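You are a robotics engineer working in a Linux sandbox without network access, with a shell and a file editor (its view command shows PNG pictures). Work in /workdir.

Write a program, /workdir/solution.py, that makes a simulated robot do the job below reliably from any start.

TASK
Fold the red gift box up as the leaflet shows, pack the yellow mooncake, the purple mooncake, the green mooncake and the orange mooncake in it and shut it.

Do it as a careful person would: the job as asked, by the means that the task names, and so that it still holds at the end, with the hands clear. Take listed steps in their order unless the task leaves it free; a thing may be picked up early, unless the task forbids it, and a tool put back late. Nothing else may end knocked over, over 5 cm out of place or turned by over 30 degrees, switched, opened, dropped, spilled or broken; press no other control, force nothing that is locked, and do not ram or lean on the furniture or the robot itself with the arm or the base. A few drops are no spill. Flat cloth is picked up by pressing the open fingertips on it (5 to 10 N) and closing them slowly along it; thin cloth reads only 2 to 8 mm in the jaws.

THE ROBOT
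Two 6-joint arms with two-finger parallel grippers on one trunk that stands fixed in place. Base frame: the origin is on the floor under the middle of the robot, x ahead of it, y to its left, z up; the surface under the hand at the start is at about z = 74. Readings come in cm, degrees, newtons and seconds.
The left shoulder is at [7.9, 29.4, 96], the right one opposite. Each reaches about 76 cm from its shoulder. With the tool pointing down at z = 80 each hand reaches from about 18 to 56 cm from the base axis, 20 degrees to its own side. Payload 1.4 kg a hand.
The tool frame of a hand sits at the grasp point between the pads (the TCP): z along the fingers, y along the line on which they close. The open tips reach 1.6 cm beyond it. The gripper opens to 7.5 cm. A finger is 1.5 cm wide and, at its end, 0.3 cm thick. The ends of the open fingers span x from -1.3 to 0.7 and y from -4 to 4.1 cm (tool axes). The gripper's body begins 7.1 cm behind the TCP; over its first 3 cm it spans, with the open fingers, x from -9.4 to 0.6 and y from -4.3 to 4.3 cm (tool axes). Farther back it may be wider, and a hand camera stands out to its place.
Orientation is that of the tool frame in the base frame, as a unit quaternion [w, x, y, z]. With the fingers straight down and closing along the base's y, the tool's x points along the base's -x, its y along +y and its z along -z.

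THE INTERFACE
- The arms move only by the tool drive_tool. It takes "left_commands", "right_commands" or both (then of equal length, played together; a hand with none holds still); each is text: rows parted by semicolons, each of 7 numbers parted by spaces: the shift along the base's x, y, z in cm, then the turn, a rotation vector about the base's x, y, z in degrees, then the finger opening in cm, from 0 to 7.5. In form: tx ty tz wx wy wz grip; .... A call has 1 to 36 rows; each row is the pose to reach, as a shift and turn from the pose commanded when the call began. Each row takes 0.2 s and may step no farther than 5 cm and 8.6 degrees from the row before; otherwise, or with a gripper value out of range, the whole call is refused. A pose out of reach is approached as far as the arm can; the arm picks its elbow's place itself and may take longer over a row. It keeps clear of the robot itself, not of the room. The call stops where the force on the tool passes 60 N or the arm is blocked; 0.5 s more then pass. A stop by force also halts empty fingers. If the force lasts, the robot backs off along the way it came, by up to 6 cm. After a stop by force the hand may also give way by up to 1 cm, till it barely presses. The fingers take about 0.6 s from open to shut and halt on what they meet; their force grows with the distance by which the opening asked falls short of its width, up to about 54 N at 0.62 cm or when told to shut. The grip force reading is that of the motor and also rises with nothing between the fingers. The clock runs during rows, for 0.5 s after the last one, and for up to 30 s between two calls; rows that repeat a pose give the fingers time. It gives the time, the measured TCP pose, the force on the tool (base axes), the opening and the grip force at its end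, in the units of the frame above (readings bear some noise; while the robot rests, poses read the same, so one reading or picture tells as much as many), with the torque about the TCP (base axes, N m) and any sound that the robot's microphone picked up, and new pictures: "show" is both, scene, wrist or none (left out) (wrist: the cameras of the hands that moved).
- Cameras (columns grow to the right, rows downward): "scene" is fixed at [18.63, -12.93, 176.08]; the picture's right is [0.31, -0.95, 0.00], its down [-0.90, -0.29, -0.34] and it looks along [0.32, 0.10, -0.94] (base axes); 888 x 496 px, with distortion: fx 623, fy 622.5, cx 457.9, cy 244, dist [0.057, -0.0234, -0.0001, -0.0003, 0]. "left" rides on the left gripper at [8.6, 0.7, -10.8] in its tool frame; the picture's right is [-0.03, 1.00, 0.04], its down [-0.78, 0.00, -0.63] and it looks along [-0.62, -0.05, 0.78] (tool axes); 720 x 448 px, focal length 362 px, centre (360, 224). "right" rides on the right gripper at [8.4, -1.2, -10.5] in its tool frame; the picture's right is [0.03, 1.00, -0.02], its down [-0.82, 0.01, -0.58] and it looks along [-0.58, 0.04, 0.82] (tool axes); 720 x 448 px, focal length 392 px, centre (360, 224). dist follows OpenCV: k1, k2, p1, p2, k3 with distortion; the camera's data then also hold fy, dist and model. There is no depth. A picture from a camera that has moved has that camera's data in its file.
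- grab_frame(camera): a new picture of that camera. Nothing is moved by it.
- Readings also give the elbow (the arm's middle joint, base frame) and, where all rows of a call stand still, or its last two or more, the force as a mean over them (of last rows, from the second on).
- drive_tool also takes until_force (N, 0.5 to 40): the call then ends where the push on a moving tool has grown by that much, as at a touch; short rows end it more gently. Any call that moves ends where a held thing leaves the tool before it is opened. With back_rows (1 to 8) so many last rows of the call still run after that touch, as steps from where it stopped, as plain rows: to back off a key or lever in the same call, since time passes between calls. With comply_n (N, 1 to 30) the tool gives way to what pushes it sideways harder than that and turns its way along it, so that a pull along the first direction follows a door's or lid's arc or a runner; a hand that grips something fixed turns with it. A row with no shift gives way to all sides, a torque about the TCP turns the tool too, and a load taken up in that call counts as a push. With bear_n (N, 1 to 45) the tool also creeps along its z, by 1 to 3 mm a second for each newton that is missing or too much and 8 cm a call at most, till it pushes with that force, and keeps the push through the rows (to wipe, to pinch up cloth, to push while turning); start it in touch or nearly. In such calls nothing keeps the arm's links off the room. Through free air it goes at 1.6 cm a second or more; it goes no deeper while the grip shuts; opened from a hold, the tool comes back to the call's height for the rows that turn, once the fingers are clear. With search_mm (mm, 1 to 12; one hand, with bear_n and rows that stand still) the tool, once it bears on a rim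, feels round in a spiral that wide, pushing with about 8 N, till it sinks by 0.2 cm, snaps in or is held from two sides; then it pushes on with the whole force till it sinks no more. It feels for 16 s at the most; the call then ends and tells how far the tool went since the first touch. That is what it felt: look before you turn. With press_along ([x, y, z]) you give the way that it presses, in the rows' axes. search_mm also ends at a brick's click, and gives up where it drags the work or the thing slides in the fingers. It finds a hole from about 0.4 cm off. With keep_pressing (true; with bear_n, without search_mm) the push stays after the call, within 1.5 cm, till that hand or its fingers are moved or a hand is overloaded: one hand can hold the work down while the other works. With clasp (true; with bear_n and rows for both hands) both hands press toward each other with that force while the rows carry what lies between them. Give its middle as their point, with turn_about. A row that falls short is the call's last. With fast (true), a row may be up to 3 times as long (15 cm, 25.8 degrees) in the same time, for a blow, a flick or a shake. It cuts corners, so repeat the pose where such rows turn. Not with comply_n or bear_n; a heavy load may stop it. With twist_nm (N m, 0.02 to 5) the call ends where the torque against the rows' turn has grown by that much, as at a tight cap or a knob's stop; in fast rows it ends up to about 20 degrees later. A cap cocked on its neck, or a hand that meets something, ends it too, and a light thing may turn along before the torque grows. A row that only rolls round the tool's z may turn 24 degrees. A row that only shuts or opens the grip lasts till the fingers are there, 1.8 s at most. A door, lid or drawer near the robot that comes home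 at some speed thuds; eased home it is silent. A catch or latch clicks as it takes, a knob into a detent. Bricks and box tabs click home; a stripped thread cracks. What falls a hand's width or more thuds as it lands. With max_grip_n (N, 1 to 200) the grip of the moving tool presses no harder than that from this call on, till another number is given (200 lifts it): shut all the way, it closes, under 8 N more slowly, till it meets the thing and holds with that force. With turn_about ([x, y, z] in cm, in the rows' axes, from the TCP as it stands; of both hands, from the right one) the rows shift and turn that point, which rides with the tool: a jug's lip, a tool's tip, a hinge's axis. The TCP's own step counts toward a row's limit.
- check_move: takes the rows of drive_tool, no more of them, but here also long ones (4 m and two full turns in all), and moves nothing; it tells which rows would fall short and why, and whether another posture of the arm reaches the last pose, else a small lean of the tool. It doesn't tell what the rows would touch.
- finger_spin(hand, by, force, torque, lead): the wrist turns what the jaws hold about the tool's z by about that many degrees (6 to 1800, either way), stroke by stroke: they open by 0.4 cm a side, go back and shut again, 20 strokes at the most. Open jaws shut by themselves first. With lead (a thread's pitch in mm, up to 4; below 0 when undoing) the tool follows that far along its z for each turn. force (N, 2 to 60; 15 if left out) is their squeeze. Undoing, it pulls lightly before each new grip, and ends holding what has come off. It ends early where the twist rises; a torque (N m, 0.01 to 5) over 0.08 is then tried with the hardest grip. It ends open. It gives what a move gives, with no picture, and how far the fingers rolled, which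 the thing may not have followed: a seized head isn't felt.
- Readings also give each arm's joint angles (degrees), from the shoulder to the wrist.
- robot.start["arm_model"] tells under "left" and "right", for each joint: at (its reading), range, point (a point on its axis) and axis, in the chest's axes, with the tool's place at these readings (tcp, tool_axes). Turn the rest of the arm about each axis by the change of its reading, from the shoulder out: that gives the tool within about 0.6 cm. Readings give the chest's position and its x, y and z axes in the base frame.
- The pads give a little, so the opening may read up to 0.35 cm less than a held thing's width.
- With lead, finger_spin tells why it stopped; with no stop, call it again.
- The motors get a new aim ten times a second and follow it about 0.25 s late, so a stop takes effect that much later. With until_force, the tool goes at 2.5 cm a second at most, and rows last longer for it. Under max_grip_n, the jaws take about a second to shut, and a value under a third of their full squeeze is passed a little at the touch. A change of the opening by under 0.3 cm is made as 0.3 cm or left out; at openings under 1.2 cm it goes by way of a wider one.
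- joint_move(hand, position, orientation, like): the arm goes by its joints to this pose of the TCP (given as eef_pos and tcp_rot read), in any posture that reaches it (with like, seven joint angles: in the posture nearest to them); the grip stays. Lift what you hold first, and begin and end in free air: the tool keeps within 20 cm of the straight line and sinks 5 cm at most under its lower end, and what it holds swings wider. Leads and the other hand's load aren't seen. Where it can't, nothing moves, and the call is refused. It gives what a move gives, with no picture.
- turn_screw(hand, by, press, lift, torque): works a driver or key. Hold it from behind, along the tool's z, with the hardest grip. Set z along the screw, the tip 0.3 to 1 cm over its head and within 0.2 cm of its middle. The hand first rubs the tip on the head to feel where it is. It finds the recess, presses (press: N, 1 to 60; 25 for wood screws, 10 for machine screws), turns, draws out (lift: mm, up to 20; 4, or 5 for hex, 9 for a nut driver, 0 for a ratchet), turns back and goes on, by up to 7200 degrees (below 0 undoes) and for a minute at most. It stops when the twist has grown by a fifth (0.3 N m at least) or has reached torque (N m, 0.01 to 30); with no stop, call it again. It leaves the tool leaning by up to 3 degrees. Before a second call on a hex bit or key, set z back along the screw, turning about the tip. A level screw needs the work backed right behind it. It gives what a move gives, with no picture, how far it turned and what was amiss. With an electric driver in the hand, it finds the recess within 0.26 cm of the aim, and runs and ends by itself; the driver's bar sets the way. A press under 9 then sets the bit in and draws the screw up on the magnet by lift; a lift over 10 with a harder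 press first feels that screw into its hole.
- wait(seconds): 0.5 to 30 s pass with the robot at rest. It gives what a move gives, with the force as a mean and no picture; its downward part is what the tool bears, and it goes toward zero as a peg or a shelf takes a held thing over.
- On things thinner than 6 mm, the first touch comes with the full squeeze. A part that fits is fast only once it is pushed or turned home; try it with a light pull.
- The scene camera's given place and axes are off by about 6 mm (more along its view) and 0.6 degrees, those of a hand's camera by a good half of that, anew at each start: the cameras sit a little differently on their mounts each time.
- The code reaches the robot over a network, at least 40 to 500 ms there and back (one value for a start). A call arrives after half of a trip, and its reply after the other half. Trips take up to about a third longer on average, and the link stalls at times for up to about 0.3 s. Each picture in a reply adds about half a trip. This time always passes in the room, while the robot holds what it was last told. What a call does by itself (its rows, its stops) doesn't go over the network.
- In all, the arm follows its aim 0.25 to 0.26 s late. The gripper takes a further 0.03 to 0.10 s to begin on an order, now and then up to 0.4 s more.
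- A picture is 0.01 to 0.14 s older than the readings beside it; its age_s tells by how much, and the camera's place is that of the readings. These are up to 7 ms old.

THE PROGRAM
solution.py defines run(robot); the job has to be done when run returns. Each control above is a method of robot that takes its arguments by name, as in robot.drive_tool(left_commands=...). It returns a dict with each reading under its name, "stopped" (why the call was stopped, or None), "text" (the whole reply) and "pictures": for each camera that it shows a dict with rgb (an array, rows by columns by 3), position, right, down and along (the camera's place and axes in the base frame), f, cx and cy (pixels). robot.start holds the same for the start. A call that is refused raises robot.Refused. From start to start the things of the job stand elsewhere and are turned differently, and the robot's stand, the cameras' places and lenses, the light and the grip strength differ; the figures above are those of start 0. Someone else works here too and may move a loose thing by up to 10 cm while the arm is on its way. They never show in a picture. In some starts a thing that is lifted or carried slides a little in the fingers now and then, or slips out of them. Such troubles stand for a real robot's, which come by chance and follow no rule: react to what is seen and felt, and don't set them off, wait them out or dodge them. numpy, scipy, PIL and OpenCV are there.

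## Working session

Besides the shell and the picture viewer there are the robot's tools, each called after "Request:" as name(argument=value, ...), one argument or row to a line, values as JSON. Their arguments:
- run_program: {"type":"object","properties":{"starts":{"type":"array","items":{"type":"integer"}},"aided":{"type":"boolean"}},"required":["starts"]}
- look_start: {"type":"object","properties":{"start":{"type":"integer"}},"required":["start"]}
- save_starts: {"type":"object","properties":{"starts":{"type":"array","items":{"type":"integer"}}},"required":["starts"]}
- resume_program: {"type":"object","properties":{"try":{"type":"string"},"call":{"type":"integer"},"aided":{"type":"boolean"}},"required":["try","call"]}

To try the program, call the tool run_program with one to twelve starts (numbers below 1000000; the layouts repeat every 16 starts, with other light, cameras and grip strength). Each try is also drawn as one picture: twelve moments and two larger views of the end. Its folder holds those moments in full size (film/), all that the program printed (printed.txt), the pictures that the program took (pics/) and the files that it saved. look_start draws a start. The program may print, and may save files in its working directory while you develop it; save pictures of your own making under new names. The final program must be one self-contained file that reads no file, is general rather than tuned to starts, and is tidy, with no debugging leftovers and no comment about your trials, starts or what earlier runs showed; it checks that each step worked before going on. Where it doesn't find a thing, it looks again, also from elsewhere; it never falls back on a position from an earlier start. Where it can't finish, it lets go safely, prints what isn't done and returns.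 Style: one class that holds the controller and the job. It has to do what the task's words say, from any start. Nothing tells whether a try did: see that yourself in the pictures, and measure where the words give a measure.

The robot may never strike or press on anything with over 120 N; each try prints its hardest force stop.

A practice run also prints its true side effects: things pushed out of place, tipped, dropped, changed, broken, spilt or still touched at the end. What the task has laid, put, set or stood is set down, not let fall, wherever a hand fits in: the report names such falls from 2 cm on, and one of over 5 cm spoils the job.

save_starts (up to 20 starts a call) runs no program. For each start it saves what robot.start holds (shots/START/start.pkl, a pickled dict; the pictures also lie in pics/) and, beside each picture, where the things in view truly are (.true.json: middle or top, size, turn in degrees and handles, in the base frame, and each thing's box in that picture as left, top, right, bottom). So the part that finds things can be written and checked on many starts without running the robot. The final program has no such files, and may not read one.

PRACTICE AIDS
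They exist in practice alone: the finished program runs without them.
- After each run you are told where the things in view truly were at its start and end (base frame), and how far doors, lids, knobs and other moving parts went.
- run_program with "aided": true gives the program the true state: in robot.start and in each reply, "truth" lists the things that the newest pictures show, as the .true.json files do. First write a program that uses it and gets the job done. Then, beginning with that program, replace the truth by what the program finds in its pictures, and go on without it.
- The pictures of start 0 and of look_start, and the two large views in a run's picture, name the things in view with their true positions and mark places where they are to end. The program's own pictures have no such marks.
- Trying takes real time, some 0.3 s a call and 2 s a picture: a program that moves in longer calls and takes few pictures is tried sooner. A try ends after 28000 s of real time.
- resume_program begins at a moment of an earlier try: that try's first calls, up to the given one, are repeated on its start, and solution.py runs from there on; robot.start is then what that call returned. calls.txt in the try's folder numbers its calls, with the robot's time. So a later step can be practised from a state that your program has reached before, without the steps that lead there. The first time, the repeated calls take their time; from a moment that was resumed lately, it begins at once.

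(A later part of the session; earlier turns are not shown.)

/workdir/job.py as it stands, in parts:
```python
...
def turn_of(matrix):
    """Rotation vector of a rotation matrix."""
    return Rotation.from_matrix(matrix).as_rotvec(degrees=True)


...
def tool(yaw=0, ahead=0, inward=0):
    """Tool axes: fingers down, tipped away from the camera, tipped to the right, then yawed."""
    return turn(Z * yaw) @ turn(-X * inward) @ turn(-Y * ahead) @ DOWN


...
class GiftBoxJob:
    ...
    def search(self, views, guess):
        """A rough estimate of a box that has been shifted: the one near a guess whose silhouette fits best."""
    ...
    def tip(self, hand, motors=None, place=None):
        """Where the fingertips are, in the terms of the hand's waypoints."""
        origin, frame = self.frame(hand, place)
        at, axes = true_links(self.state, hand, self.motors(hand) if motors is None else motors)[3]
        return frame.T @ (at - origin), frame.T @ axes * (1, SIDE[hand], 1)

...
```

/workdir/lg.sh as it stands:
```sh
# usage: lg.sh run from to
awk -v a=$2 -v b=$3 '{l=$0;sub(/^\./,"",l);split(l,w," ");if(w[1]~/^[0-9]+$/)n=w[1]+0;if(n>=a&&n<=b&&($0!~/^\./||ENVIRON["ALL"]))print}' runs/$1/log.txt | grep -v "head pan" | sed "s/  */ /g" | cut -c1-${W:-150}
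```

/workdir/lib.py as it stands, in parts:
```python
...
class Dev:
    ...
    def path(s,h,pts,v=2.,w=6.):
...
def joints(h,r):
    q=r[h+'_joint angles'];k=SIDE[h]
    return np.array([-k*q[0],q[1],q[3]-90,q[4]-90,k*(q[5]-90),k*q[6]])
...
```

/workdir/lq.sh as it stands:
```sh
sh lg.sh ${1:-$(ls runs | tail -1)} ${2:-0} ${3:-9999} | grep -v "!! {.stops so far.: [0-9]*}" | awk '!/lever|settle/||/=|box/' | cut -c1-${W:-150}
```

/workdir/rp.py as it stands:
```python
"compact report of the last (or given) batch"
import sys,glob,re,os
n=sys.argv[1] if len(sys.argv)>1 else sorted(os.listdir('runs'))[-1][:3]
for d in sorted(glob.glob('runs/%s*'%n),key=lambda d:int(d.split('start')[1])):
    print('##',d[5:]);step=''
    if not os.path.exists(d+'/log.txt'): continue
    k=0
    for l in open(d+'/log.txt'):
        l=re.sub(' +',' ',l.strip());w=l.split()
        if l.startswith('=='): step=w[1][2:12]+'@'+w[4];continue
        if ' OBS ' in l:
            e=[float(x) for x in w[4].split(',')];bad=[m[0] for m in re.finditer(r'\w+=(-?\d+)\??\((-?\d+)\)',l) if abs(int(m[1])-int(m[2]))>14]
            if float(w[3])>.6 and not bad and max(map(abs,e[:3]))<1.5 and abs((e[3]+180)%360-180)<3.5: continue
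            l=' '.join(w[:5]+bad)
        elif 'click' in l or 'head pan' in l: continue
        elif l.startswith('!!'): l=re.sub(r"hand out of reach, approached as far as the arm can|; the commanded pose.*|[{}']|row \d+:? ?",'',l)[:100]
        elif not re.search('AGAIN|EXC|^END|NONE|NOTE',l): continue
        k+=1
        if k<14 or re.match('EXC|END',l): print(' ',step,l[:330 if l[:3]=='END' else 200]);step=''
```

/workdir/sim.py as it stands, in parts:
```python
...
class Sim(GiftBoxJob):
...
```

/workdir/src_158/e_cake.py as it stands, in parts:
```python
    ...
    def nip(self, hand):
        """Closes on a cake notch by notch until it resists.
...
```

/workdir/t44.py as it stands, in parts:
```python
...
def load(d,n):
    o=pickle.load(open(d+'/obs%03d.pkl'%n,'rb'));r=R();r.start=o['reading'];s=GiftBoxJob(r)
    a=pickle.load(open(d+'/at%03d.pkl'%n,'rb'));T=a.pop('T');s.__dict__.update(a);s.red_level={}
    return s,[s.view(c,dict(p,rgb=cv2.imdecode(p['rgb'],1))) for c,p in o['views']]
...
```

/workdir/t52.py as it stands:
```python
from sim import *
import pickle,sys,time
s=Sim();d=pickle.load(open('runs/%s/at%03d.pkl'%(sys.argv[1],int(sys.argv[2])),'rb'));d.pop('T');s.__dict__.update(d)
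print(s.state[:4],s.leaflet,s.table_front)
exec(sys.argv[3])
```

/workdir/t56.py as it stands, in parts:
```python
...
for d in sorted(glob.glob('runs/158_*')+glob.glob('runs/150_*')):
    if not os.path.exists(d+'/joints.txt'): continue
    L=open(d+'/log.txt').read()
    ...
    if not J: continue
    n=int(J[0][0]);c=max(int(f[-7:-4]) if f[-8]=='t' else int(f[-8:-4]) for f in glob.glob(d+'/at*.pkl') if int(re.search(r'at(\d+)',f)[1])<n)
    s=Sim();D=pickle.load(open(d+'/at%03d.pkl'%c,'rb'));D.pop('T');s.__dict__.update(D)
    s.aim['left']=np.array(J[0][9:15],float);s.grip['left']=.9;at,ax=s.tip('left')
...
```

```bash
cd /workdir; python3 rp.py | grep -v "MEAS.*NONE\|stops so far\|held thing left" | cut -c1-330 | head -70
```

```text
## 159_start80
## 159_start200
  survey()@0 16 OBS r 0.59 -0.3,-0.1,0.3,-0.9
  fold_end_w@156 !! left : "(the arm would meet the robots body; short by 1.4 cm and 0.0 degrees)"
   NOTE 241 the right hand has missed the card
   NOTE refind 247
   -- fold the back wall 255 AGAIN1
   !! stopped: stopped in (right hand): the arm was blocked
   NOTE 287 the right hand was stopped: stopped in row 12 (right hand): the arm was blocked; the comma
## 159_start201
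  fold_side_@444 495 OBS rs 0.83 0.5,0.3,0.1,-0.6 llw=29?(2)
  pack_cakes@566 !! right : "(the arm cant take that pose from this posture; short by 1.6 cm and 1.0 degrees)"
## 159_start208
  fold_side_@422 471 OBS rs 0.79 0.1,0.3,-0.1,0.0 llw=26?(2)
## 159_start209
   NOTE 129 the green mooncake cannot be picked up
   NOTE refind 133
   -- move the green mooncake aside 141 AGAIN1
   NOTE 219 the green mooncake cannot be picked up
   NOTE refind 223
   -- move the green mooncake aside 231 AGAIN2
  fold_end_w@348 -- fold the back wall 444 AGAIN1
## 159_start216
  survey()@0 3 OBS l 0.56 0.1,0.0,0.0,-0.8
   14 OBS r 0.55 -0.0,-0.1,0.0,-1.0
  make_room(@24 !! right : "(the arm cant take that pose from this posture; short by 0.0 cm and 5.0 degrees)"
  fold_end_w@176 !! left : "(the arm would meet the robots body; short by 0.6 cm and 0.0 degrees)"
   !! left : "(the arm would meet the robots body; short by 2.0 cm and 0.0 degrees)"
   NOTE 266 the right hand has missed the card
   NOTE refind 272
   -- fold the back wall 280 AGAIN1
  fold_side_@557 613 OBS ls 0.83 0.2,-0.4,0.2,-0.4 rlw=26?(0)
## 159_start225
  fold_side_@478 528 OBS ls 0.81 0.3,-0.3,-0.1,-0.6 rlw=26?(0)
## 159_start232
  survey()@0 0 OBS srl 0.17 8.7,-11.5,0.4,133.0
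   3 OBS l 0.20 8.7,-11.5,0.4,133.0
   6 OBS l 0.11 8.7,-11.5,0.4,133.0
   8 OBS l 0.18 8.7,-11.5,0.4,133.0
   10 OBS l 0.17 8.7,-11.5,0.4,133.0
   15 OBS r 0.26 8.7,-11.5,0.4,133.0
   17 OBS r 0.20 8.7,-11.5,0.4,133.0
   19 OBS r 0.20 8.7,-11.5,0.4,133.0
   21 OBS r 0.15 8.7,-11.5,0.4,133.0
   25 OBS s 0.21 8.7,-11.5,0.4,133.0
   EXC Unfinished('the blank is not to be seen') [('survey', 1029)]
   END 25 t42 box(23.3 -22.5 73.8 -40 t0) yel(29.8 1.9 74.9 -100 t0) pur(9.1 -51.0 74.9 -94 t0) gre(49.8 -13.6 74.9 99 t0) ora(4.3 -59.7 74.9 1 t0)
```

```bash
cd /workdir && df -h . /tmp | cut -c1-120; du -sh runs; free -g | head -2; for r in runs/159_*; do echo $r $(ls $r | grep -v pkl | tr '\n' ' ') $(stat -c %y $r/log.txt | cut -c12-19) $(tail -1 $r/log.txt | cut -c1-60); done; tail -3 runs/159_start200/printed.txt | cut -c1-200
```

```text
Filesystem      Size  Used Avail Use% Mounted on
/dev/vda        252G   13G   69G  16% /
/dev/vda        252G   13G   69G  16% /
11G	runs
               total        used        free      shared  buff/cache   available
Mem:               3           0           3           0           0           3
runs/159_start200 job_used.py joints.txt log.txt pics printed.txt solution.py 19:12:09 643 hold_fron l -6.3,4.1,1.4 e 0.2,-0.2,0.1 w1.5
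runs/159_start201 job_used.py joints.txt log.txt pics printed.txt solution.py 19:12:10 675 pick l -14.4,46.1,5.0 e 0.2,0.1,0.0 w5.5 g3.4 arm:-0.4
runs/159_start208 job_used.py joints.txt log.txt pics printed.txt solution.py 19:12:10 608 settle r 2.0,3.4,8.7 e 0.2,-0.1,-0.2 w5.3
runs/159_start209 job_used.py joints.txt log.txt pics printed.txt solution.py 19:12:04 758 OBS rs 0.85 0.1,0.0,-0.3,0.2 fw=82 bw=89 lfe=82?(90) lb
runs/159_start216 job_used.py joints.txt log.txt pics printed.txt solution.py 19:12:09 W 0.6,-8.0,-29.0 w2.20 89.6 80.6 Y9.154 z0.019 89.5 0 2
runs/159_start225 job_used.py joints.txt log.txt pics printed.txt solution.py 19:12:11 655 MEAS yel d0.6 0.56 err 0.5,-0.5 y-0 sz0.2 h35
runs/159_start232 calls.txt film film.png job_used.py joints.txt log.txt pics printed.txt solution.py 18:40:56 END 25 t42 box(23.3 -22.5 73.8 -40 t0) yel(29.8 1.9 74.9 -10
runs/159_start80 job_used.py joints.txt log.txt pics printed.txt solution.py 19:12:09 547 squeeze r 0.8,9.2,1.7 e -0.4,0.1,-0.5 w1.5 rwt=45 riw
In trying to fold the back wall, the right hand has missed the card.
In trying to fold the back wall, the right hand was stopped: stopped in row 12 (right hand): the arm was blocked; the commanded pose is now the measured one.
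```

```bash
cd /workdir && sh lg.sh 159_start200 196 290 | grep -v "settle" | cut -c1-140 | head -100
```

```text
 196 slide_box l -1.8,19.2,2.6 e 0.1,-0.2,-0.0 w0.2 box(20.7 -21.1 73.9 -40 t0) low=2
 197 slide_box l 0.7,19.4,2.7 e 0.1,-0.1,0.1 w0.2 
 198 slide_box l 0.7,19.5,2.6 e 0.1,-0.0,0.1 w0.2 
 200 slide_box l -14.4,38.2,2.8 e 0.0,-0.1,0.1 w0.2 box(34.1 -2.4 74.0 1 t1)
 201 slide_box l 0.6,19.5,2.9 e -0.0,-0.0,0.3 w0.2 trunk:0.4 liw=29
 !! {'left hand out of reach, approached as far as the arm can': "row 8 (row 8: the arm would meet the robot's body; short by 1.4 cm and 0.0
 202 leave_fla l -1.7,22.6,4.9 e 0.7,-1.1,-0.8 w3.0 trunk:-2.6 box(34.4 -2.3 73.8 1 t0) lwt=1 liw=27
 203 travel l 4.2,6.4,15.0 e -0.1,-1.2,0.4 w7.5 card:0.4 trunk:-0.6 
 206 OBS ls 0.92 0.0,-0.0,0.4,-0.4 liw=28? 0.1s
-- fold the back wall 206 
 207 travel l -1.3,36.3,23.0 e -0.3,-0.0,0.1 w7.5 leaf:-1.5 
 209 lever r 19.8,11.6,0.9 e -0.2,0.1,-0.4 w7.0 
 213 lever r 20.1,10.7,0.6 e 0.1,0.8,0.5 w7.0 box(34.6 -1.9 73.8 1 t0)
 214 lever r 19.3,10.8,-0.3 e -0.7,0.0,-0.6 w7.0 
 215 lever r 19.2,10.8,-0.4 e -0.8,0.0,-0.6 w7.0 
 216 lever r 19.2,10.8,-0.6 e -0.8,0.0,-0.8 w7.0 
 217 lever r 19.1,10.7,-0.8 e -0.9,-0.0,-1.0 w7.0 
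 218 lever r 19.0,10.8,-1.0 e -1.0,0.1,-1.2 w7.0 
 219 lever r 19.0,10.8,-1.1 e -1.0,0.1,-1.1 w7.0 
 220 lever r 19.0,10.8,-1.0 e -1.0,0.1,-1.0 w7.0 
 221 lever r 19.0,10.8,-1.0 e -1.0,0.0,-1.0 w6.7 
 222 lever r 19.0,10.7,-1.0 e -1.0,-0.1,-1.0 w6.3 
 223 lever r 18.9,10.7,-1.0 e -1.1,-0.3,-1.0 w6.4 
 224 lever r 18.9,10.7,-1.0 e -1.1,-0.4,-1.0 w6.0 box(34.3 -2.2 73.8 2 t0)
 225 lever r 18.9,10.7,-1.0 e -1.1,-0.5,-1.0 w6.0 
 226 lever r 19.0,10.7,-1.0 e -1.0,-0.5,-1.0 w6.0 
 227 lever r 18.9,10.6,-1.0 e -1.1,-0.6,-0.9 w5.6 
 228 lever r 19.0,10.6,-0.9 e -1.0,-0.7,-0.9 w5.6 
 229 lever r 19.3,9.6,1.6 e -0.7,-0.9,-0.7 w5.4 box(33.7 -2.9 73.8 2 t0)
 231 lever r 16.5,14.0,1.3 e -3.5,2.8,-0.1 w5.5 box(31.3 -5.9 73.8 0 t0)
 232 lever r 20.2,11.4,2.8 e 0.2,0.2,1.3 w7.5 box(34.3 -2.8 73.8 2 t0)
 233 lever r 19.7,13.5,7.6 e -0.5,0.0,-0.2 w7.5 
 236 OBS rs 0.92 -0.1,0.0,0.4,-0.5 liw=28 0.4s
 237 travel r 19.5,15.0,5.0 e 0.3,0.0,0.2 w4.5 leaf:-1.7 
 238 travel l -1.2,3.2,3.9 e -0.2,0.2,-0.4 w0.0 leaf:-0.7 low=0
 240 lift_back r 19.0,10.1,1.3 e -0.2,-0.0,-0.0 w2.2 leaf:-2.3 
 241 squeeze r 18.8,10.2,1.2 e -0.4,0.1,-0.1 w0.0 
NOTE 241 the right hand has missed the card
 242 let_go r 18.3,12.1,8.5 e 0.0,-0.2,0.2 w2.6 
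 244 let_go l -1.9,4.6,7.5 e 0.4,-0.1,0.3 w2.6 box(33.5 -3.6 73.8 2 t0)
 245 travel l 0.0,36.8,23.2 e 0.0,-0.0,0.3 w7.5 leaf:-1.5 
 247 travel l -0.3,36.6,23.2 e -0.3,-0.2,0.2 w7.5 leaf:-1.5 
NOTE refind 247
 252 OBS lrs 0.95 -0.1,-0.1,0.3,-0.2 liw=28 0.5s
 252 OBS lrs 0.96 -0.1,-0.1,0.3,-0.2 liw=28 0.5s
 255 OBS rs 0.96 -0.1,-0.0,0.3,-0.2 liw=28 0.1s
-- fold the back wall 255 AGAIN1
 256 travel l 0.8,37.8,23.0 e 0.0,0.2,0.0 w7.5 leaf:-1.5 
 258 lever r 19.8,11.6,1.0 e -0.2,0.1,-0.2 w7.1 
 263 lever r 20.1,10.8,0.3 e 0.1,0.9,0.1 w7.1 
 264 lever r 19.3,11.0,-0.7 e -0.7,0.1,-0.9 w7.1 
 265 lever r 19.2,10.9,-0.8 e -0.8,0.1,-1.0 w7.1 
 266 lever r 19.2,10.8,-0.8 e -0.8,-0.0,-1.0 w7.1 
 267 lever r 19.2,10.8,-0.9 e -0.8,0.0,-1.0 w7.1 
 268 lever r 19.2,10.8,-0.9 e -0.8,-0.0,-1.1 w7.1 
 269 lever r 19.2,10.8,-0.9 e -0.8,-0.1,-1.0 w6.6 
 270 lever r 19.0,10.9,-1.1 e -1.0,-0.1,-1.2 w6.5 
 271 lever r 19.0,10.9,-1.2 e -1.0,-0.1,-1.3 w6.5 
 272 lever r 19.0,10.8,-1.2 e -1.0,-0.2,-1.2 w6.3 box(33.5 -3.9 73.8 2 t0)
 273 lever r 18.9,10.9,-1.2 e -1.1,-0.3,-1.2 w6.3 
 274 lever r 18.9,10.9,-1.2 e -1.1,-0.3,-1.2 w6.3 
 275 lever r 18.9,10.9,-1.2 e -1.1,-0.2,-1.2 w6.3 
 276 lever r 18.9,10.9,-1.2 e -1.1,-0.3,-1.2 w6.3 
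 277 lever r 18.9,10.9,-1.2 e -1.1,-0.3,-1.2 w6.3 rlw=2
 278 lever r 18.9,10.9,-1.2 e -1.1,-0.3,-1.2 w6.3 
 279 lever r 19.0,10.0,1.5 e -1.0,-0.1,-1.2 w5.7 box(32.4 -5.9 73.8 6 t0) rlw=60
 281 lever r 15.6,14.4,1.1 e -4.4,3.5,-0.5 w5.6 box(28.7 -10.3 73.8 9 t0) rlw=41
 282 lever r 19.7,11.5,2.4 e -0.3,0.7,0.8 w7.5 box(32.1 -7.0 73.8 11 t0) rlw=32
 283 lever r 19.9,13.6,8.1 e 0.2,0.0,0.7 w7.5 
 286 OBS rs 0.93 -0.1,-0.1,0.3,-0.7 liw=27 rlw=33 0.3s
 !! {'stopped': 'stopped in row 12 (right hand): the arm was blocked; the commanded pose is now the measured one', 'stops so far': 1}
 287 travel r 18.9,15.0,4.5 e 0.0,0.0,0.0 w4.8 leaf:-4.8 
NOTE 287 the right hand was stopped: stopped in row 12 (right hand): the arm was blocked; the comma
 !! {'stops so far': 1}
 288 travel l 8.2,40.4,23.0 e -0.1,0.2,-0.0 w7.5 leaf:-1.5 
 !! {'stops so far': 1}
 !! {'stops so far': 1}
 290 let_go r 18.6,17.4,12.1 e 0.3,0.1,0.7 w4.5 leaf:-4.0 
 !! {'stops so far': 1}
```

```bash
cd /workdir && rm -rf runs/0* runs/1[0-2]*/pics runs/13*/pics 2>/dev/null; du -sh runs; cat > t57.py <<'EOF'
from sim import *
import pickle,glob,os,sys
for d in sum((sorted(glob.glob('runs/'+a)) for a in sys.argv[1:]),[]):
    if not os.path.exists(d+'/joints.txt'): continue
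    L=open(d+'/log.txt').read();J=[l.split() for l in open(d+'/joints.txt')]
    J=[j for j in J if j[1]=='lever'];B=[]
    for j in J:
        if B and int(j[0])-int(B[-1][-1][0])<=5 and len(B[-1])<30 and not(len(B[-1])>12 and int(j[0])-int(B[-1][-1][0])>3): B[-1].append(j)
        else: B.append([j])
    C=sorted(int(re.search(r'at(\d+)',f)[1]) for f in glob.glob(d+'/at*.pkl'))
    for b in B:
        n=int(b[0][0]);h=b[0][2];s=Sim();D=pickle.load(open(d+'/at%03d.pkl'%max(c for c in C if c<n),'rb'));D.pop('T');s.__dict__.update(D)
        if s.tip(h,np.array(b[0][9:15],float))[0][0]<10: continue
        o=[];w0=9
        for j in b[1:-4]:
            at,ax=s.tip(h,np.array(j[9:15],float));w=float(re.search(r'^.\s*%s lever .* w([\d.]+)'%j[0],L,re.M)[1])
            o.append('%s%.1f'%('*' if w<w0-.15 and o else '',turn_of(ax@tool(0,33).T)[0]));w0=w
        ok=re.search(r'^.\s*%s lever .*%slw=(\d+)'%(b[-4][0],h[0]),L,re.M)
        print(d[5:].replace('start',''),h[0],ok[1] if ok else '--',' '.join(o))
EOF
python3 t57.py '158_*' '159_*' '150_*' 2>&1 | cut -c1-170
```

```text
5.7G	runs
158_200 r -- -3.6 -3.8 -3.7 -3.4 -3.2 -2.8 -2.5 -2.5 -0.9 *-0.4 *-0.4 *-0.3 *-0.2 *-0.1
158_200 r -- -3.6 -3.3 -3.2 -3.0 -2.6 -2.2 -2.1 *-2.2 -1.7 *-1.6 -0.9 *-0.8 -0.8 0.0 *0.2 0.2
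158_200 r -- -3.9 -3.6 -3.3 -3.0 -2.7 -2.3 -2.1 *-2.2 -1.9 -0.6 *-0.4 *-0.2 *-0.2 -0.1
158_200 r 5 -3.4 -3.2 -3.2 -2.8 -2.6 -2.3 -2.1 *-2.2 -1.5 *-1.4 -1.0 *-0.7 *-0.5 -0.5 -0.1 -0.1
158_201 l 59 -2.4 -2.0 -1.8 *-1.8 -1.6 *-1.5 -1.4 -1.1 -1.1 -0.8 -0.5 -0.5 0.5 0.7
158_205 r 54 -3.6 -3.4 -3.0 -1.9 *-1.7 *-1.6 -1.5 -1.2 *-1.1 -0.8 -0.5 -0.5 -0.0 -0.0
158_206 l 54 -2.6 -2.6 -2.0 *-1.8 -1.5 *-1.6 -1.4 -1.1 *-1.0 -0.6 *-0.8 -0.6 0.4 0.5
158_208 l 54 -2.9 -4.0 -3.6 -2.8 -2.4 -2.0 *-2.0 -1.6 *-1.7 -1.6 -1.3 -0.3 *-0.3 -0.2 -0.2
158_211 r 21 -3.1 -2.2 -2.0 *-1.7 *-1.8 -1.6 -1.4 -0.9 *-1.0 -0.8 -0.6 *-0.4 -0.1 0.4
158_212 l -- -2.4 -2.2 -2.0 *-1.9 -1.7 -1.3 *-1.3 -1.1 *-1.2 -1.0 -0.7
Traceback (most recent call last):
  File "/workdir/t57.py", line 18, in <module>
    ok=re.search(r'^.\s*%s lever .*%slw=(\d+)'%(b[-4][0],h[0]),L,re.M)
                                                ~^^^^
IndexError: list index out of range
```

```bash
cd /workdir && sed -i 's/<=5 and len(B\[-1\])<30/<=6 and len(B[-1])<30/; s/^    for b in B:$/    for b in [b for b in B if len(b)>8]:/' t57.py; sed -i "s/o.append('%s%.1f'%('\*' if w<w0-.15 and o else '',turn_of(ax@tool(0,33).T)\[0\]))/o.append('%s%.1f\/%.0f'%('*' if w<w0-.15 and o else '',np.degrees(np.arcsin(ax[2,1])),-10*at[2]))/" t57.py; python3 t57.py '158_*' '159_*' '150_*' 2>&1 | cut -c1-190
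```

```text
158_200 r -- -3.6/-9 -3.8/3 -3.7/4 -3.4/5 -3.2/9 -2.8/11 -2.5/11 -2.5/11 -0.9/10 *-0.5/10 *-0.4/10 *-0.3/10 *-0.2/10 *-0.2/10
158_200 r -- -3.7/-3 -3.3/11 -3.2/11 -3.0/11 -2.6/12 -2.2/15 -2.2/14 *-2.2/13 -1.7/15 *-1.6/15 -1.0/16 *-0.8/16 -0.8/16 0.0/16 *0.1/16 0.2/16
158_200 r -- -3.9/-2 -3.6/11 -3.3/11 -3.0/12 -2.7/12 -2.3/15 -2.1/16 *-2.2/15 -2.0/15 -0.6/15 *-0.4/15 *-0.2/15 *-0.2/14 -0.1/16
158_200 r 5 -3.4/-2 -3.2/11 -3.2/11 -2.8/12 -2.6/12 -2.3/14 -2.1/15 *-2.2/16 -1.5/16 *-1.4/16 -1.0/17 *-0.7/15 *-0.6/15 -0.5/15 -0.2/15 -0.2/15
158_201 l 59 -2.4/-6 -2.0/1 -1.8/3 *-1.8/3 -1.6/3 *-1.5/3 -1.4/4 -1.1/4 -1.1/4 -0.8/4 -0.5/4 -0.5/4 0.5/3 0.8/3
158_205 r 54 -3.6/-4 -3.4/3 -3.0/4 -1.9/5 *-1.7/5 *-1.6/5 -1.6/5 -1.2/9 *-1.1/9 -0.9/11 -0.5/11 -0.5/11 -0.0/11 -0.0/11
158_206 l 54 -2.6/-5 -2.6/-0 -2.0/1 *-1.8/1 -1.5/1 *-1.6/1 -1.4/1 -1.1/3 *-1.0/5 -0.7/6 *-0.8/5 -0.6/5 0.4/6 0.5/6
158_208 l 54 -2.9/-4 -4.0/3 -3.6/3 -2.9/5 -2.4/5 -2.0/8 *-2.0/9 -1.6/11 *-1.7/10 -1.6/11 -1.3/10 -0.4/11 *-0.3/10 -0.2/10 -0.2/10
158_211 r 21 -3.1/-5 -2.2/2 -2.0/2 *-1.7/2 *-1.8/2 -1.6/3 -1.4/3 -0.9/5 *-1.0/5 -0.8/7 -0.6/8 *-0.4/7 -0.1/7 0.4/7
158_212 l -- -2.4/-4 -2.2/3 -2.0/4 *-1.9/4 -1.7/4 -1.3/4 *-1.3/5 -1.1/7 *-1.2/6 -1.0/7 -0.7/10
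158_215 l 55 -2.6/-5 -2.4/0 -2.3/0 -1.8/2 *-1.7/2 -1.7/2 *-1.5/3 -1.2/6 *-1.2/6 -1.0/6 -0.9/6 0.2/6 0.3/5 0.3/5
158_216 r -- -3.3/-7 -3.6/4 -3.5/5 -3.2/7 -2.9/9 -2.5/11 -2.3/11 -2.2/11 *-1.8/11 -1.2/11 *-0.8/11 *-0.7/11 -0.7/11 *-0.8/11 -0.8/11 -0.7/11 -0.2/11 *0.0/10
158_216 r -- -3.3/-2 -3.2/10 -3.1/10 -2.8/10 -2.5/12 -2.1/15 *-2.1/16 *-2.1/15 -2.0/16 -0.4/16 -0.3/16 *-0.4/16 *-0.4/15 -0.4/12 -0.3/15 -0.2/16 -0.2/16
158_216 r 20 -3.4/-1 -3.2/11 -3.0/12 -2.8/12 -2.6/12 -2.1/15 *-2.2/14 *-2.0/15 -1.9/15 -1.0/16 *-0.8/15 *-0.8/16 -0.8/12 -0.7/15 -0.4/16 -0.3/16 -0.1/17 0.4/16
158_221 r 49 -3.2/-4 -2.8/3 -2.5/4 -2.0/5 *-1.8/5 -1.7/6 *-1.5/7 -1.4/9 -1.1/11 -1.1/11 -0.9/11 0.1/11 0.1/11 0.2/11
159_200 r -- -3.6/-6 -3.7/3 -3.5/4 -3.2/6 -2.9/8 -2.5/10 -2.2/11 -1.3/10 *-1.2/10 *-1.2/10 -1.0/10 *-0.9/10 -0.7/10 -0.4/10 *0.1/10 0.1/9
159_200 r 60 -3.4/-3 -3.1/7 -3.0/8 -2.7/8 -2.3/9 -2.1/9 *-2.2/9 -1.9/11 -1.7/12 *-1.6/12 -0.9/12 -0.9/12 -0.4/12 -0.3/12 -0.0/12 -0.0/12
159_201 l 58 -2.5/-6 -2.3/-0 -2.1/-0 *-1.9/-1 -1.8/1 -1.5/4 *-1.3/4 -1.2/3 -0.9/5 -0.9/4 -0.7/4 -0.7/4 0.7/4 0.7/4
159_208 l 52 -3.0/-3 -3.6/4 -3.4/4 -2.7/5 -2.3/5 -1.9/10 *-1.9/10 -1.7/11 -1.5/11 *-1.6/11 -1.3/11 -0.7/11 -0.4/11 -0.4/11 0.0/11 0.0/11
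159_209 l -- -2.6/-5 -2.6/5 -2.4/6 -2.1/7 *-2.0/7 -1.9/6 -1.4/7 *-1.6/7 -1.2/7 -1.1/7 *-1.2/7 -1.0/7 -0.9/7 -0.7/7 *-0.6/7 -0.4/7 -0.3/7 0.5/6 0.9/6
159_209 l 50 -2.7/-5 -2.6/3 -2.5/5 -2.2/6 *-2.2/6 -2.1/6 -1.6/7 *-1.7/7 -1.6/7 -1.4/8 -0.5/6 -0.3/6 *-0.2/7 -0.2/7 -0.1/7 *-0.0/7
159_216 r -- -3.4/-6 -3.7/3 -3.5/4 -3.2/4 -2.9/7 -2.4/8 -2.2/9 *-2.2/10 -2.1/10 -0.6/9 *-0.5/10 *-0.4/10 *-0.5/9 -0.6/9 -0.6/9 -0.2/10 *-0.3/9
159_216 r 51 -3.1/-2 -3.1/7 -3.0/8 -2.6/9 -2.4/9 -1.9/13 -2.0/13 *-1.7/14 -1.6/14 *-1.5/14 -1.0/14 *-1.1/14 -0.8/14 -0.4/14 -0.5/14 0.2/14 0.2/14
159_225 r 53 -2.6/-5 -2.6/1 -2.1/1 *-1.9/2 -1.8/1 -1.2/4 *-1.2/4 -0.9/6 *-1.1/5 -0.8/8 -0.7/7 0.6/7 0.7/7 0.7/7
159_80 l 51 -3.4/-4 -3.3/4 -3.1/4 -2.5/9 -2.1/10 *-2.0/10 -2.0/11 -1.6/11 *-1.6/11 -1.5/11 -1.2/10 -1.1/10 -0.9/10 -0.1/11 -0.1/10 -0.1/10
150_102 l 24 -2.8/-5 -3.6/-1 -2.8/-1 -2.0/1 *-1.9/1 -1.6/2 *-1.6/3 -1.3/5 -1.0/7 -0.9/6 -0.5/7 -0.5/7 0.1/6 0.2/6
150_24 r 53 -3.0/-6 -2.9/7 -2.7/8 -2.6/11 -2.2/13 -1.9/13 -1.9/13 -1.6/14 *-1.8/14 -1.7/14 -1.0/14 *-0.9/14 -0.6/14 *-0.6/14 -0.4/14 -0.2/14 -0.1/14
150_40 r 48 -3.1/-6 -3.1/7 -2.9/7 -2.8/9 -2.4/11 -2.1/13 *-2.1/13 -1.9/14 -1.7/15 -1.0/14 *-0.8/14 *-0.6/14 -0.6/14 -0.5/13 -0.5/14 -0.3/13 0.4/13 0.4/13
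150_8 r 15 -3.4/-8 -3.4/5 -3.3/6 -3.1/7 -2.7/10 -2.4/12 -2.1/13 *-2.2/12 -2.1/12 -0.9/12 *-0.7/11 *-0.7/11 *-0.6/12 -0.6/10 -0.6/12 -0.6/12 -0.3/12 0.1/12 0.5/12
150_80 l 51 -3.5/-4 -3.4/4 -3.3/5 -2.6/7 -2.2/11 *-2.2/11 -2.0/11 -1.7/12 *-1.6/12 -1.5/11 -0.9/11 -0.8/11 -0.4/11 -0.3/11 -0.3/11 0.2/11 0.2/11
150_93 r 53 -2.8/-5 -2.5/2 -2.1/3 *-2.0/3 -1.8/3 -1.3/9 *-1.3/8 -1.0/10 -1.0/10 *-1.0/10 -0.7/10 0.4/10 0.6/9 0.6/9
150_97 l 20 -2.9/-6 -2.8/5 -2.7/5 -2.4/6 -2.2/6 *-2.1/6 -1.9/6 -1.6/6 *-1.7/6 -1.6/7 -1.2/6 -1.1/6 *-1.1/6 -1.0/6 -1.0/6 -0.4/6 -0.4/6 0.2/6 0.4/5
```

```bash
cd /workdir && for r in 200 216; do c=$(grep -m1 -o "slide the box into reach [0-9]*" runs/159_start$r/log.txt | grep -o "[0-9]*$"); python3 t52.py 159_start$r $c "print(s.flat_bench('left','right'))"; done; grep "slide_box" runs/159_start216/log.txt | head -8 | cut -c1-120; W=150 sh lq.sh 159_start209 85 345 | grep -v "travel\|let_up" | grep "MEAS\|NOTE\|TAPS\|^--\|pick" | cut -c1-230 | head -70
```

```text
[ 22.9 -22.7  74.1 -40.7] [ 46.  -44.   74.  -36.7] -42.51422894075666
[34.  -2.  74.1  0. ]
[ 23.2 -22.9  74.  -40.7] [ 46.  -44.   73.9 -36.7] -42.33518792171418
[34. -2. 74.  0.]
 219 slide_box l 0.7,19.6,2.6 e 0.5,-0.1,0.3 w0.2   
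 220 slide_box l -1.6,19.3,2.8 e 0.2,-0.1,0.0 w0.2   box(21.4 -21.6 73.8 -40 t0)
 221 slide_box l 0.8,19.6,2.8 e 0.1,-0.1,0.2 w0.2   
 222 slide_box l 0.9,19.6,2.9 e 0.2,-0.1,0.2 w0.2   
 224 slide_box l -15.3,37.8,3.1 e -0.0,-0.3,0.1 w0.2   box(34.3 -2.5 74.0 1 t1) low=4 liw=28
 225 slide_box l 0.8,19.6,3.1 e -0.0,0.0,0.2 w0.2  trunk:0.5 
 330 slide_box r 14.0,11.2,7.7 e -0.1,-0.0,-0.1 w0.2   
 331 slide_box r 24.0,2.8,8.0 e 0.1,0.1,0.1 w0.2   box(42.9 4.0 73.8 4 t0)
 87 MEAS gre d0.3 0.77 err -0.1,-0.1 y-1 sz-0.0 h104
 88 pick r 32.7,12.0,2.9 e -0.1,0.3,-0.1 w7.5 g0.0 
 91 pick r 32.4,12.0,0.6 e -0.4,0.3,0.2 w7.5 g0.1 arm:0.2 
 92 TAPS r 5.45
 93 pick r 32.8,11.8,0.7 e -0.1,0.1,0.2 w7.5 g0.0 arm:0.2 
 94 pick r 32.8,11.6,4.6 e -0.0,-0.1,0.2 w7.5 g0.2 arm:0.2 
 95 pick r 32.7,11.7,4.6 e -0.1,-0.0,0.2 w7.5 g0.1 
 97 MEAS gre d0.3 0.69 err 0.2,-0.2 y-0 sz0.1 h98
 102 MEAS gre d0.3 0.76 err -0.1,0.1 y-0 sz0.0 h95
 103 pick r 32.8,11.7,3.2 e 0.0,-0.1,-0.1 w7.5 g0.0 
 108 pick r 32.5,12.0,0.6 e -0.3,0.2,-0.0 w7.5 g0.1 arm:0.1 
 109 TAPS r 5.46
 110 pick r 32.7,11.9,0.6 e -0.1,0.1,-0.0 w7.5 g0.0 arm:0.1 
 111 pick r 32.7,11.6,4.7 e -0.0,-0.1,0.0 w7.5 g0.2 arm:0.1 
 112 pick r 32.6,11.8,4.7 e -0.2,-0.0,0.0 w7.5 g0.0 
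 114 MEAS gre d0.3 0.69 err 0.2,-0.1 y-0 sz0.1 h98
 119 MEAS gre d0.3 0.76 err -0.0,0.1 y-1 sz0.0 h100
 120 pick r 32.5,12.0,3.2 e -0.3,0.3,0.0 w7.5 g0.1 
 125 pick r 32.6,11.7,0.6 e -0.2,0.0,0.0 w7.5 g0.0 arm:0.2 
 126 TAPS r 5.46
 127 pick r 32.6,11.8,0.7 e -0.2,0.1,0.1 w7.5 g0.1 arm:0.2 
 128 pick r 32.8,11.6,4.6 e -0.0,-0.1,0.0 w7.5 g0.0 arm:0.2 
 129 pick r 32.7,11.7,4.6 e -0.1,0.0,0.0 w7.5 g0.0 
NOTE 129 the green mooncake cannot be picked up
NOTE refind 133
-- move the green mooncake aside 141 AGAIN1
 143 MEAS gre d0.3 0.69 err -0.0,-0.5 y-1 sz0.0 h94
 148 MEAS gre d0.5 0.76 err -0.1,-0.2 y-0 sz0.0 h101
 149 pick r 32.6,12.1,3.1 e -0.2,0.1,-0.0 w7.5 g0.0 
 154 pick r 32.8,12.1,0.5 e 0.0,0.1,-0.0 w7.5 g0.1 arm:0.2 
 155 TAPS r 5.45
 156 pick r 32.9,12.0,0.5 e 0.2,0.0,-0.0 w7.5 g0.1 arm:0.3 
 157 pick r 32.9,12.0,4.5 e 0.1,0.0,-0.0 w7.5 g0.1 arm:0.2 
 158 pick r 32.8,12.1,4.5 e 0.0,0.1,-0.0 w7.5 g0.1 
 160 MEAS gre d0.5 0.69 err 0.1,-0.3 y-1 sz0.0 h97
 166 MEAS gre d0.3 0.77 err 0.0,-0.1 y-0 sz0.0 h101
 167 pick r 32.6,12.1,2.8 e -0.2,0.3,-0.3 w7.5 g0.0 
 171 pick r 32.6,12.0,0.5 e -0.1,0.2,-0.0 w7.5 g0.0 arm:0.3 
 172 TAPS r 5.44
 173 pick r 32.7,11.9,0.6 e -0.1,0.1,0.1 w7.5 g0.1 arm:0.4 
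 174 pick r 32.6,11.8,4.5 e -0.2,0.0,-0.0 w7.5 g0.2 arm:0.3 
 175 pick r 32.5,12.0,4.5 e -0.3,0.1,-0.1 w7.5 g0.0 
 177 MEAS gre d0.3 0.69 err 0.0,-0.3 y-0 sz0.1 h96
 183 MEAS gre d0.3 0.77 err -0.0,-0.0 y-1 sz0.0 h105
 184 pick r 32.5,12.2,2.9 e -0.3,0.4,-0.2 w7.5 g0.0 
 187 pick r 32.4,12.0,0.5 e -0.3,0.2,0.0 w7.5 g0.0 arm:0.3 
 188 TAPS r 5.45
 189 pick r 32.6,12.0,0.6 e -0.2,0.2,0.1 w7.5 g0.1 arm:0.4 
 190 pick r 32.6,11.8,4.6 e -0.1,-0.1,0.1 w7.5 g0.0 arm:0.3 
 191 pick r 32.5,11.9,4.6 e -0.2,0.0,0.1 w7.5 g0.1 
 193 MEAS gre d0.3 0.69 err 0.1,-0.3 y-0 sz0.0 h97
 198 MEAS gre d0.3 0.76 err -0.1,-0.1 y-1 sz0.0 h94
 199 pick r 32.7,11.9,3.3 e -0.1,-0.0,0.1 w7.5 g0.1 
 203 pick r 32.9,11.8,0.6 e 0.2,-0.1,0.0 w7.5 g0.0 arm:0.3 
 204 TAPS r 5.45
 205 pick r 32.8,12.0,0.6 e 0.0,0.0,0.0 w7.4 g0.0 arm:0.3 
 206 pick r 33.1,11.5,4.6 e 0.3,-0.5,0.1 w7.5 g0.1 arm:0.3 
 207 pick r 32.9,11.6,4.6 e 0.1,-0.4,0.1 w7.5 g0.0 
 209 MEAS gre d0.3 0.70 err 0.0,-0.3 y-0 sz0.0 h96
 213 MEAS gre d0.3 0.77 err -0.2,-0.2 y-1 sz0.0 h103
 214 pick r 32.7,12.0,3.1 e -0.0,-0.1,0.0 w7.5 g0.1 
 215 pick r 32.8,12.0,0.5 e 0.1,-0.0,0.0 w7.5 g0.0 arm:0.3 
 216 TAPS r 5.44
 217 pick r 32.8,12.1,0.5 e 0.0,0.0,0.0 w7.5 g0.2 arm:0.3 
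 218 pick r 32.9,12.0,4.7 e 0.1,-0.1,0.2 w7.5 g0.1 arm:0.3 
 219 pick r 32.8,12.1,4.7 e -0.0,0.0,0.2 w7.5 g0.0 
NOTE 219 the green mooncake cannot be picked up
NOTE refind 223
-- move the green mooncake aside 231 AGAIN2
 233 MEAS gre d0.3 0.69 err 0.1,-0.5 y-1 sz0.0 h97
```

```bash
cd /workdir && sed -n 95,280p src/e_cake.py; sed -n 331,350p src/b_see.py
```

```text
        yield from self.sight(name, self.view('scene'), least)
        for spot in last + search:
            yield from islice(self.sight(name, self.look_at(spot), least), 2)
            yield from self.sight(name, self.view('scene'), least)

    def locate(self, name):
        """Finds a cake and measures it from close by; a second search goes after fainter signs."""
        last = [self.cakes.pop(name)] if name in self.cakes else []
        for least, leniency in ((.42, 0), (.28, .05)):
            ruled_out = []
            for hint in self.hints(name, last, least):
                if self.apart(hint, ruled_out) < 2.5:
                    continue
                ruled_out.append(hint)
                cake = (self.measure(self.look_at(hint), hint, name, leniency)
                        or self.measure(self.look_at(hint, yaws=(60, -60, 20)), hint, name, leniency))
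                if cake:
                    self.sizes_seen.append(cake.size)
                    self.cakes[name], self.cake_size = cake.place, np.percentile(self.sizes_seen, 25)
                    return cake.place
        raise Unfinished(f'the {name} mooncake is not to be found')

    def grasp(self, hand, name, place, aheads):
        """The best waypoint with the jaws astride a cake, in the cake's frame, and the room that it leaves."""
        things = self.things(name)
        ways = [Way(turn(Z * yaw) @ (min(.3, (25 - ahead) / 30), 0, .7), tool(yaw, ahead), 7.5)
                for ahead in aheads for yaw in (0, 90, -90, 180)]
        return max(((way, round(self.room(hand, way, things, 3.5, place), 1)) for way in ways), key=lambda pair: pair[1])

    def strain(self, hand, name, place, aheads):
        """How hard it is for a hand to take a cake at a place."""
        return 20 * max(0, .3 - self.grasp(hand, name, place, aheads)[1]) + 3 * (hand != self.nearer_hand(place))

    def close_in(self, hand, way, name, height, leniency):
        """Brings the jaws over a cake and finds it from there; its size in the picture tells how far off it is."""
        place = self.cakes[name]
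        for _ in range(3):
            self.travel(hand, way._replace(at=way.at + height * (Z - way.axes[:, 2])), place)
            self.settle(hand)
            self.idle.add(hand)
            view = self.view(hand)
            cake = self.measure(view, place, name, leniency)
            if not cake or abs(cake.place[3] - place[3]) > 10:
                return None
            eye = self.camera_pose(self.state, view)[0]
            aimed, place = place, np.r_[eye + (cake.place[:3] - eye) * self.cake_size / cake.size, cake.place[3]]
            if np.linalg.norm(place[:2] - aimed[:2]) < 1.5:
                return place

    def pick(self, hand, name, aheads):
        """Takes a cake gently and lifts it; tells the hand's pose in the frame of the cake."""
        # In the hand's shadow a cake may hardly stand out from the table.
        for height, leniency in ((3, 0), (4.5, .06), (6, .1), (2.5, .14), (4, .2)):
            way, room = self.grasp(hand, name, self.locate(name), aheads)
            if room < -2:
                break
            place = self.close_in(hand, way, name, height, leniency)
            if place is None:
                continue
            self.move(hand, way._replace(at=way.at + 2.6 * Z), place=place, speed=1)
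            self.settle(hand)
            self.move(hand, way, place=place, speed=.7)
            caught = self.nip(hand)
            if not caught:
                self.move(hand, Way(grip=7.5))
            held = Way(*self.tip(hand, place=place))
            self.move(hand, Way(way.at + 4 * Z), place=place, speed=.7)
            if caught and self.holds_cake(hand):
                quarter = turn(-Z * 90 * round(bearing(*held.axes[:2, 1]) / 90 - 1))
                del self.cakes[name]
                self.idle.discard(hand)
                self.carried[hand] = name, held, place
                return Way(quarter @ held.at, quarter @ held.axes)
            self.move(hand, Way(grip=7.5))
        raise Unfinished(f'the {name} mooncake cannot be picked up')

    def tap(self, hand, opening):
        """Sets the jaws by way of wider openings, as they leave small changes out."""
        self.play(hand, [(self.aim[hand], opening + more, self.push[hand]) for more in (.7, .7, .25, .25, 0, 0)], max_grip_n=200)

    def nip(self, hand):
        """Closes on a cake notch by notch until it resists.

        Jaws that are kept from their opening eat into soft food, so each notch is asked for by an opening above it."""
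        self.move(hand, Way(grip=self.cake_size + .6), Way(), max_grip_n=CAKE_GRIP)
        if self.width(hand) > self.cake_size + .75:
            return False
        self.tap(hand, self.cake_size + .45)
        for opening in self.width(hand) - NOTCH * np.arange(.3, 9):
            self.tap(hand, opening)
            if self.reading[hand + '_gripper_force'] > CAKE_GRIP:
                break
        return self.holds_cake(hand)

    def holds_cake(self, hand):
        """Where the jaws feel nothing, they make sure by shutting gently."""
        if self.reading[hand + '_gripper_force'] < CAKE_GRIP / 3:
            self.squeeze(hand, CAKE_GRIP)
            self.dwell(2)
        return self.width(hand) > self.cake_size / 2

    def put(self, hand, held, place, route=((0, 4), (0, .5))):
        """Sets the cake down by way of points before and above its place; tells whether it was held to the end."""
        name = self.carried[hand][0]
        first, *ways = (held._replace(at=held.at + (x, 0, z)) for x, z in route)
        self.travel(hand, first, place)
        self.settle(hand)
        kept = self.holds_cake(hand)
        if kept:
            for way in ways:
                self.move(hand, way, place=place, speed=.6)
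                self.settle(hand)
            self.move(hand, Way(ways[-1].at - (route[-1][1] + .25) * Z), Way(), place=place, speed=.3)
            self.move(hand, Way(grip=self.width(hand) + .9), Way(), Way(), place=place)
            self.move(hand, Way(first.at + Z), place=place, speed=1)
        del self.carried[hand]
        self.move(hand, Way(grip=7.5))
        self.cakes[name] = place
        self.idle.add(hand)
        return kept

    def bother(self, name, place, boxes):
        """How much a cake at this place is in the way, and how hard it is to take up for packing."""
        return 4 * self.intrusion(place, boxes) + max(self.strain(self.nearer_hand(place), name, place, [ahead]) for ahead in SLOPES)

    @staticmethod
    def intrusion(place, boxes):
        """How far a place lies within the room that the hands need around the box at any of its places."""
        x, y, _ = np.array([(place[:3] - box[:3]) @ turn(Z * box[3]) for box in boxes]).T
        return np.min([np.interp(x, (16, 24), (36, 29)) - np.abs(y), x + 21, 36 - x], 0).max(initial=0)

    def free_spots(self, hand, name, boxes):
        """Places on a hand's side of the table at which a cake may wait, each after its cost."""
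        spots = []
        for back, side in np.mgrid[self.table_front + 6:5:2, -54:55:2].reshape(2, -1).T:
            at = self.leaflet[:3] + turn(Z * self.leaflet[3]) @ (back, side, 0)
            out = (at - shoulder(hand))[:2]
            gap = self.apart(at, self.cakes_but(name))
            cost = (8 * max(0, 11 - gap) + (np.linalg.norm(out) - 42) ** 2 / 50 + max(0, abs(side) - 48)
                    + 10 * max(0, self.table_front + 4 + abs(side) / 10 - back))
            if hand == self.nearer_hand(at):
                spots.append((cost, np.r_[at, bearing(*out)]))
        spots.sort(key=lambda spot: spot[0] + 4 * self.intrusion(spot[1], boxes))
        return [(cost + self.bother(name, spot, boxes), spot) for cost, spot in spots[:30]]

    def set_aside(self, name, boxes):
        """Moves a cake to where it is out of the way and easy to take up again, as long as that gains anything."""
        for _ in range(3):
            start = self.cakes[name] if name in self.cakes else self.locate(name)
            bother = self.bother(name, start, boxes)
            spots = {hand: self.free_spots(hand, name, boxes) if bother > 6 else [] for hand in SIDE}
            choices = [(cost + self.strain(hand, name, start, ANY_SLOPE), hand)
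                       for hand in SIDE for cost, _ in sorted(spots[hand], key=lambda spot: spot[0])[:1] if cost + 4 < bother]
            if not choices:
                break
            hand = min(choices)[1]
            held, things = self.pick(hand, name, ANY_SLOPE), self.things()
            _, spot = min(spots[hand], key=lambda spot: spot[0] - 20 * min(.5, self.room(hand, held, things, 3.5, spot[1])))
            self.put(hand, held, spot)
            self.locate(name)
        self.cleared.add(name)

    def lies_at(self, name, place):
        """Looks, from up to three sides, whether the top of this cake, not red card, shows at a place in the box."""
        lowest, highest = CAKE_HUES[name]
        tints = (self.top_tint(self.look_at(place, (20, 5, 28), [yaw]), place, 0) for yaw in (0, -40, 30))
        return any(lowest < hue < highest and saturation > .2 for hue, saturation in tints)

    def pack(self, name, end, side):
        """Lays a cake into a quarter of the box, as far back as it goes, so that the tuck finds room in front."""
        def strain(hand):
            return self.strain(hand, name, self.cakes[name], [SLOPES[end > 0]])

        if name not in self.cakes or min(map(strain, SIDE)) > 25:
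            self.set_aside(name, [self.state[:4]])
        hand = min(SIDE, key=strain)
        held = self.pick(hand, name, [SLOPES[end > 0]])
        size = self.cake_size
        self.expect()
        self.inspect(OTHER[hand], 'front wall')
        x = FLOOR_X - CARD / 2 - size * (1 - end / 2)
        place = np.r_[self.state[:3] + turn(Z * self.state[3]) @ (x, side * (size / 2 + .9), CARD), self.state[3]]
        spare = min(2, 2 * (FLOOR_X - CARD / 2 - size))
        route = [(-1.2, WALL + 1.5), (-1.2, .5)] if end > 0 else [(0, WALL + 1.5), (0, 4), (-spare, 3.6), (-spare, .5)]
        if self.put(hand, held, place, route + [(.6, .4)]) and self.lies_at(name, place):
            self.packed.add(name)
    def find_blank(self, views):
        """A first guess of where the flat blank lies, from the views laid out on the table top."""
        headings = range(-180, 180, 3)
        ground = np.stack(np.meshgrid(np.arange(-30., 120), np.arange(-90., 90), self.state[2] + CARD, indexing='ij'), -1)[:, :, 0]
        scores = np.zeros((len(headings), 76, 106))
        for view in views:
            pose = self.camera_pose(self.state, view)
            ahead = (ground - pose[0]) @ pose[1][:, 2] > 3
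            plan = sample((view.red + .4) * view.free, project(view.picture, pose, ground)) * ahead
            for heading, score in zip(headings, scores):
                shape = np.zeros((75, 75), np.float32)
                for panel in PANELS.values():
                    corners = panel.outline @ turn(Z * heading)[1::-1, :2].T + 37
                    cv2.fillConvexPoly(shape, (corners * 16).astype(np.int32), 1, shift=4)
                score += cv2.matchTemplate(plan, 1.5 * shape - .5 * cv2.dilate(shape, np.ones((7, 7))), cv2.TM_CCORR)
        best, row, column = np.unravel_index(scores.argmax(), scores.shape)
        self.forget([0, 1, 3], (*ground[row + 37, column + 37, :2], headings[best]), FIRST_SPREAD[[0, 1, 3]])

    def find_fingertips(self, views):
        """Corrects the mount of a hand's camera by where it sees the open fingertips."""
```

```bash
cd /workdir && grep " nip \|TAPS" runs/159_start209/log.txt | cut -c1-200 | tail -22; echo; grep -h " nip " runs/15[89]_*/log.txt | grep -o " w[0-9.]*" | sort | uniq -c | tr '\n' ' '; grep -h " nip " runs/1[34]*/log.txt runs/150*/log.txt | grep -o " w[0-9.]*" | sort | uniq -c | tr '\n' ' '; grep -n "def nip" -A16 src_154/e_cake.py | cut -c1-150; grep -n "CAKE_GRIP =" src_154/a_head.py src_150/a_head.py src/a_head.py; grep -c "nip.* w7" runs/15[89]_*/log.txt | grep -v ":0"
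```

```text
 126 nip r 32.6,11.8,0.6 e -0.2,0.0,0.0 w7.2  arm:-0.5 
 126 TAPS r 5.46
 155 nip r 32.8,12.1,0.5 e 0.0,0.1,-0.0 w6.3  arm:-0.4 
 155 TAPS r 5.45
 172 nip r 32.8,12.0,0.5 e -0.0,0.2,-0.0 w6.9  arm:-0.3 
 172 TAPS r 5.44
 188 nip r 32.5,12.0,0.5 e -0.2,0.1,0.0 w6.9  arm:-0.3 
 188 TAPS r 5.45
 204 nip r 32.7,11.9,0.5 e -0.0,-0.1,0.0 w6.4  arm:-0.3 
 204 TAPS r 5.45
 216 nip r 32.7,12.1,0.5 e -0.0,0.1,-0.0 w7.1  arm:-0.4 
 216 TAPS r 5.44
 244 nip r 32.4,12.0,0.5 e -0.3,0.1,-0.1 w6.6  arm:-0.5 
 244 TAPS r 5.44
 258 nip r 32.8,11.9,0.5 e -0.1,-0.0,-0.0 w6.6  arm:-0.2 
 258 TAPS r 5.44
 272 nip r 32.5,12.2,0.5 e -0.3,0.2,0.1 w6.9  arm:-0.4 
 272 TAPS r 5.44
 288 nip r 32.9,11.8,0.5 e 0.2,-0.2,-0.1 w6.0  arm:-0.4 
 293 TAPS r 5.44 5.893:5.79/0.2 5.760:5.68/0.1 5.660:5.57/0.2 5.560:5.47/0.0 5.460:5.40/2.1
 326 nip l -25.1,24.9,0.7 e -0.0,-0.2,-0.2 w6.0  arm:-0.8 
 332 TAPS l 5.44 5.894:5.81/0.1 5.780:5.71/0.0 5.680:5.61/0.1 5.580:5.51/0.2 5.480:5.41/0.1 5.380:5.36/3.6

      1  w5.6      13  w5.7       4  w5.8      23  w5.9      31  w6.0       4  w6.2      10  w6.3       2  w6.4       7  w6.5       6  w6.6       6  w6.9       1  w7.1       3  w7.2       1  w4.7       5  w4.8       8  w4.9      12  w5.0      22  w5.1     143  w5.2     142  w5.3     142  w5.4     101  w5.5      85  w5.6      21  w5.7       2  w5.8      14  w5.9      17  w6.0       1  w6.9 175:    def nip(self, hand):
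176-        """Closes on a cake notch by notch until it resists: jaws that are kept from their opening eat into soft food."""
177-        self.move(hand, Way(grip=self.cake_size + .6), Way(), max_grip_n=CAKE_GRIP)
178-        if self.width(hand) > self.cake_size + .75:
179-            return False
180-        for opening in self.cake_size + np.arange(.4, -.55, -.1):
181-            self.tap(hand, opening)
182-            if self.reading[hand + '_gripper_force'] > CAKE_GRIP:
183-                break
184-        return self.holds_cake(hand)
185-
186-    def holds_cake(self, hand):
187-        """Where the jaws feel nothing, they make sure by shutting gently."""
188-        if self.reading[hand + '_gripper_force'] < CAKE_GRIP / 3:
189-            self.squeeze(hand, CAKE_GRIP)
190-            self.dwell(2)
191-        return self.width(hand) > self.cake_size / 2
src_154/a_head.py:23:CAKE_GRIP = 1.7     # N; well under what dents a cake
src_150/a_head.py:23:CAKE_GRIP = 1.5     # N; well under what dents a cake
src/a_head.py:23:CAKE_GRIP = 1.7     # N; well under what dents a cake
runs/159_start209/log.txt:2
runs/159_start225/log.txt:2
```

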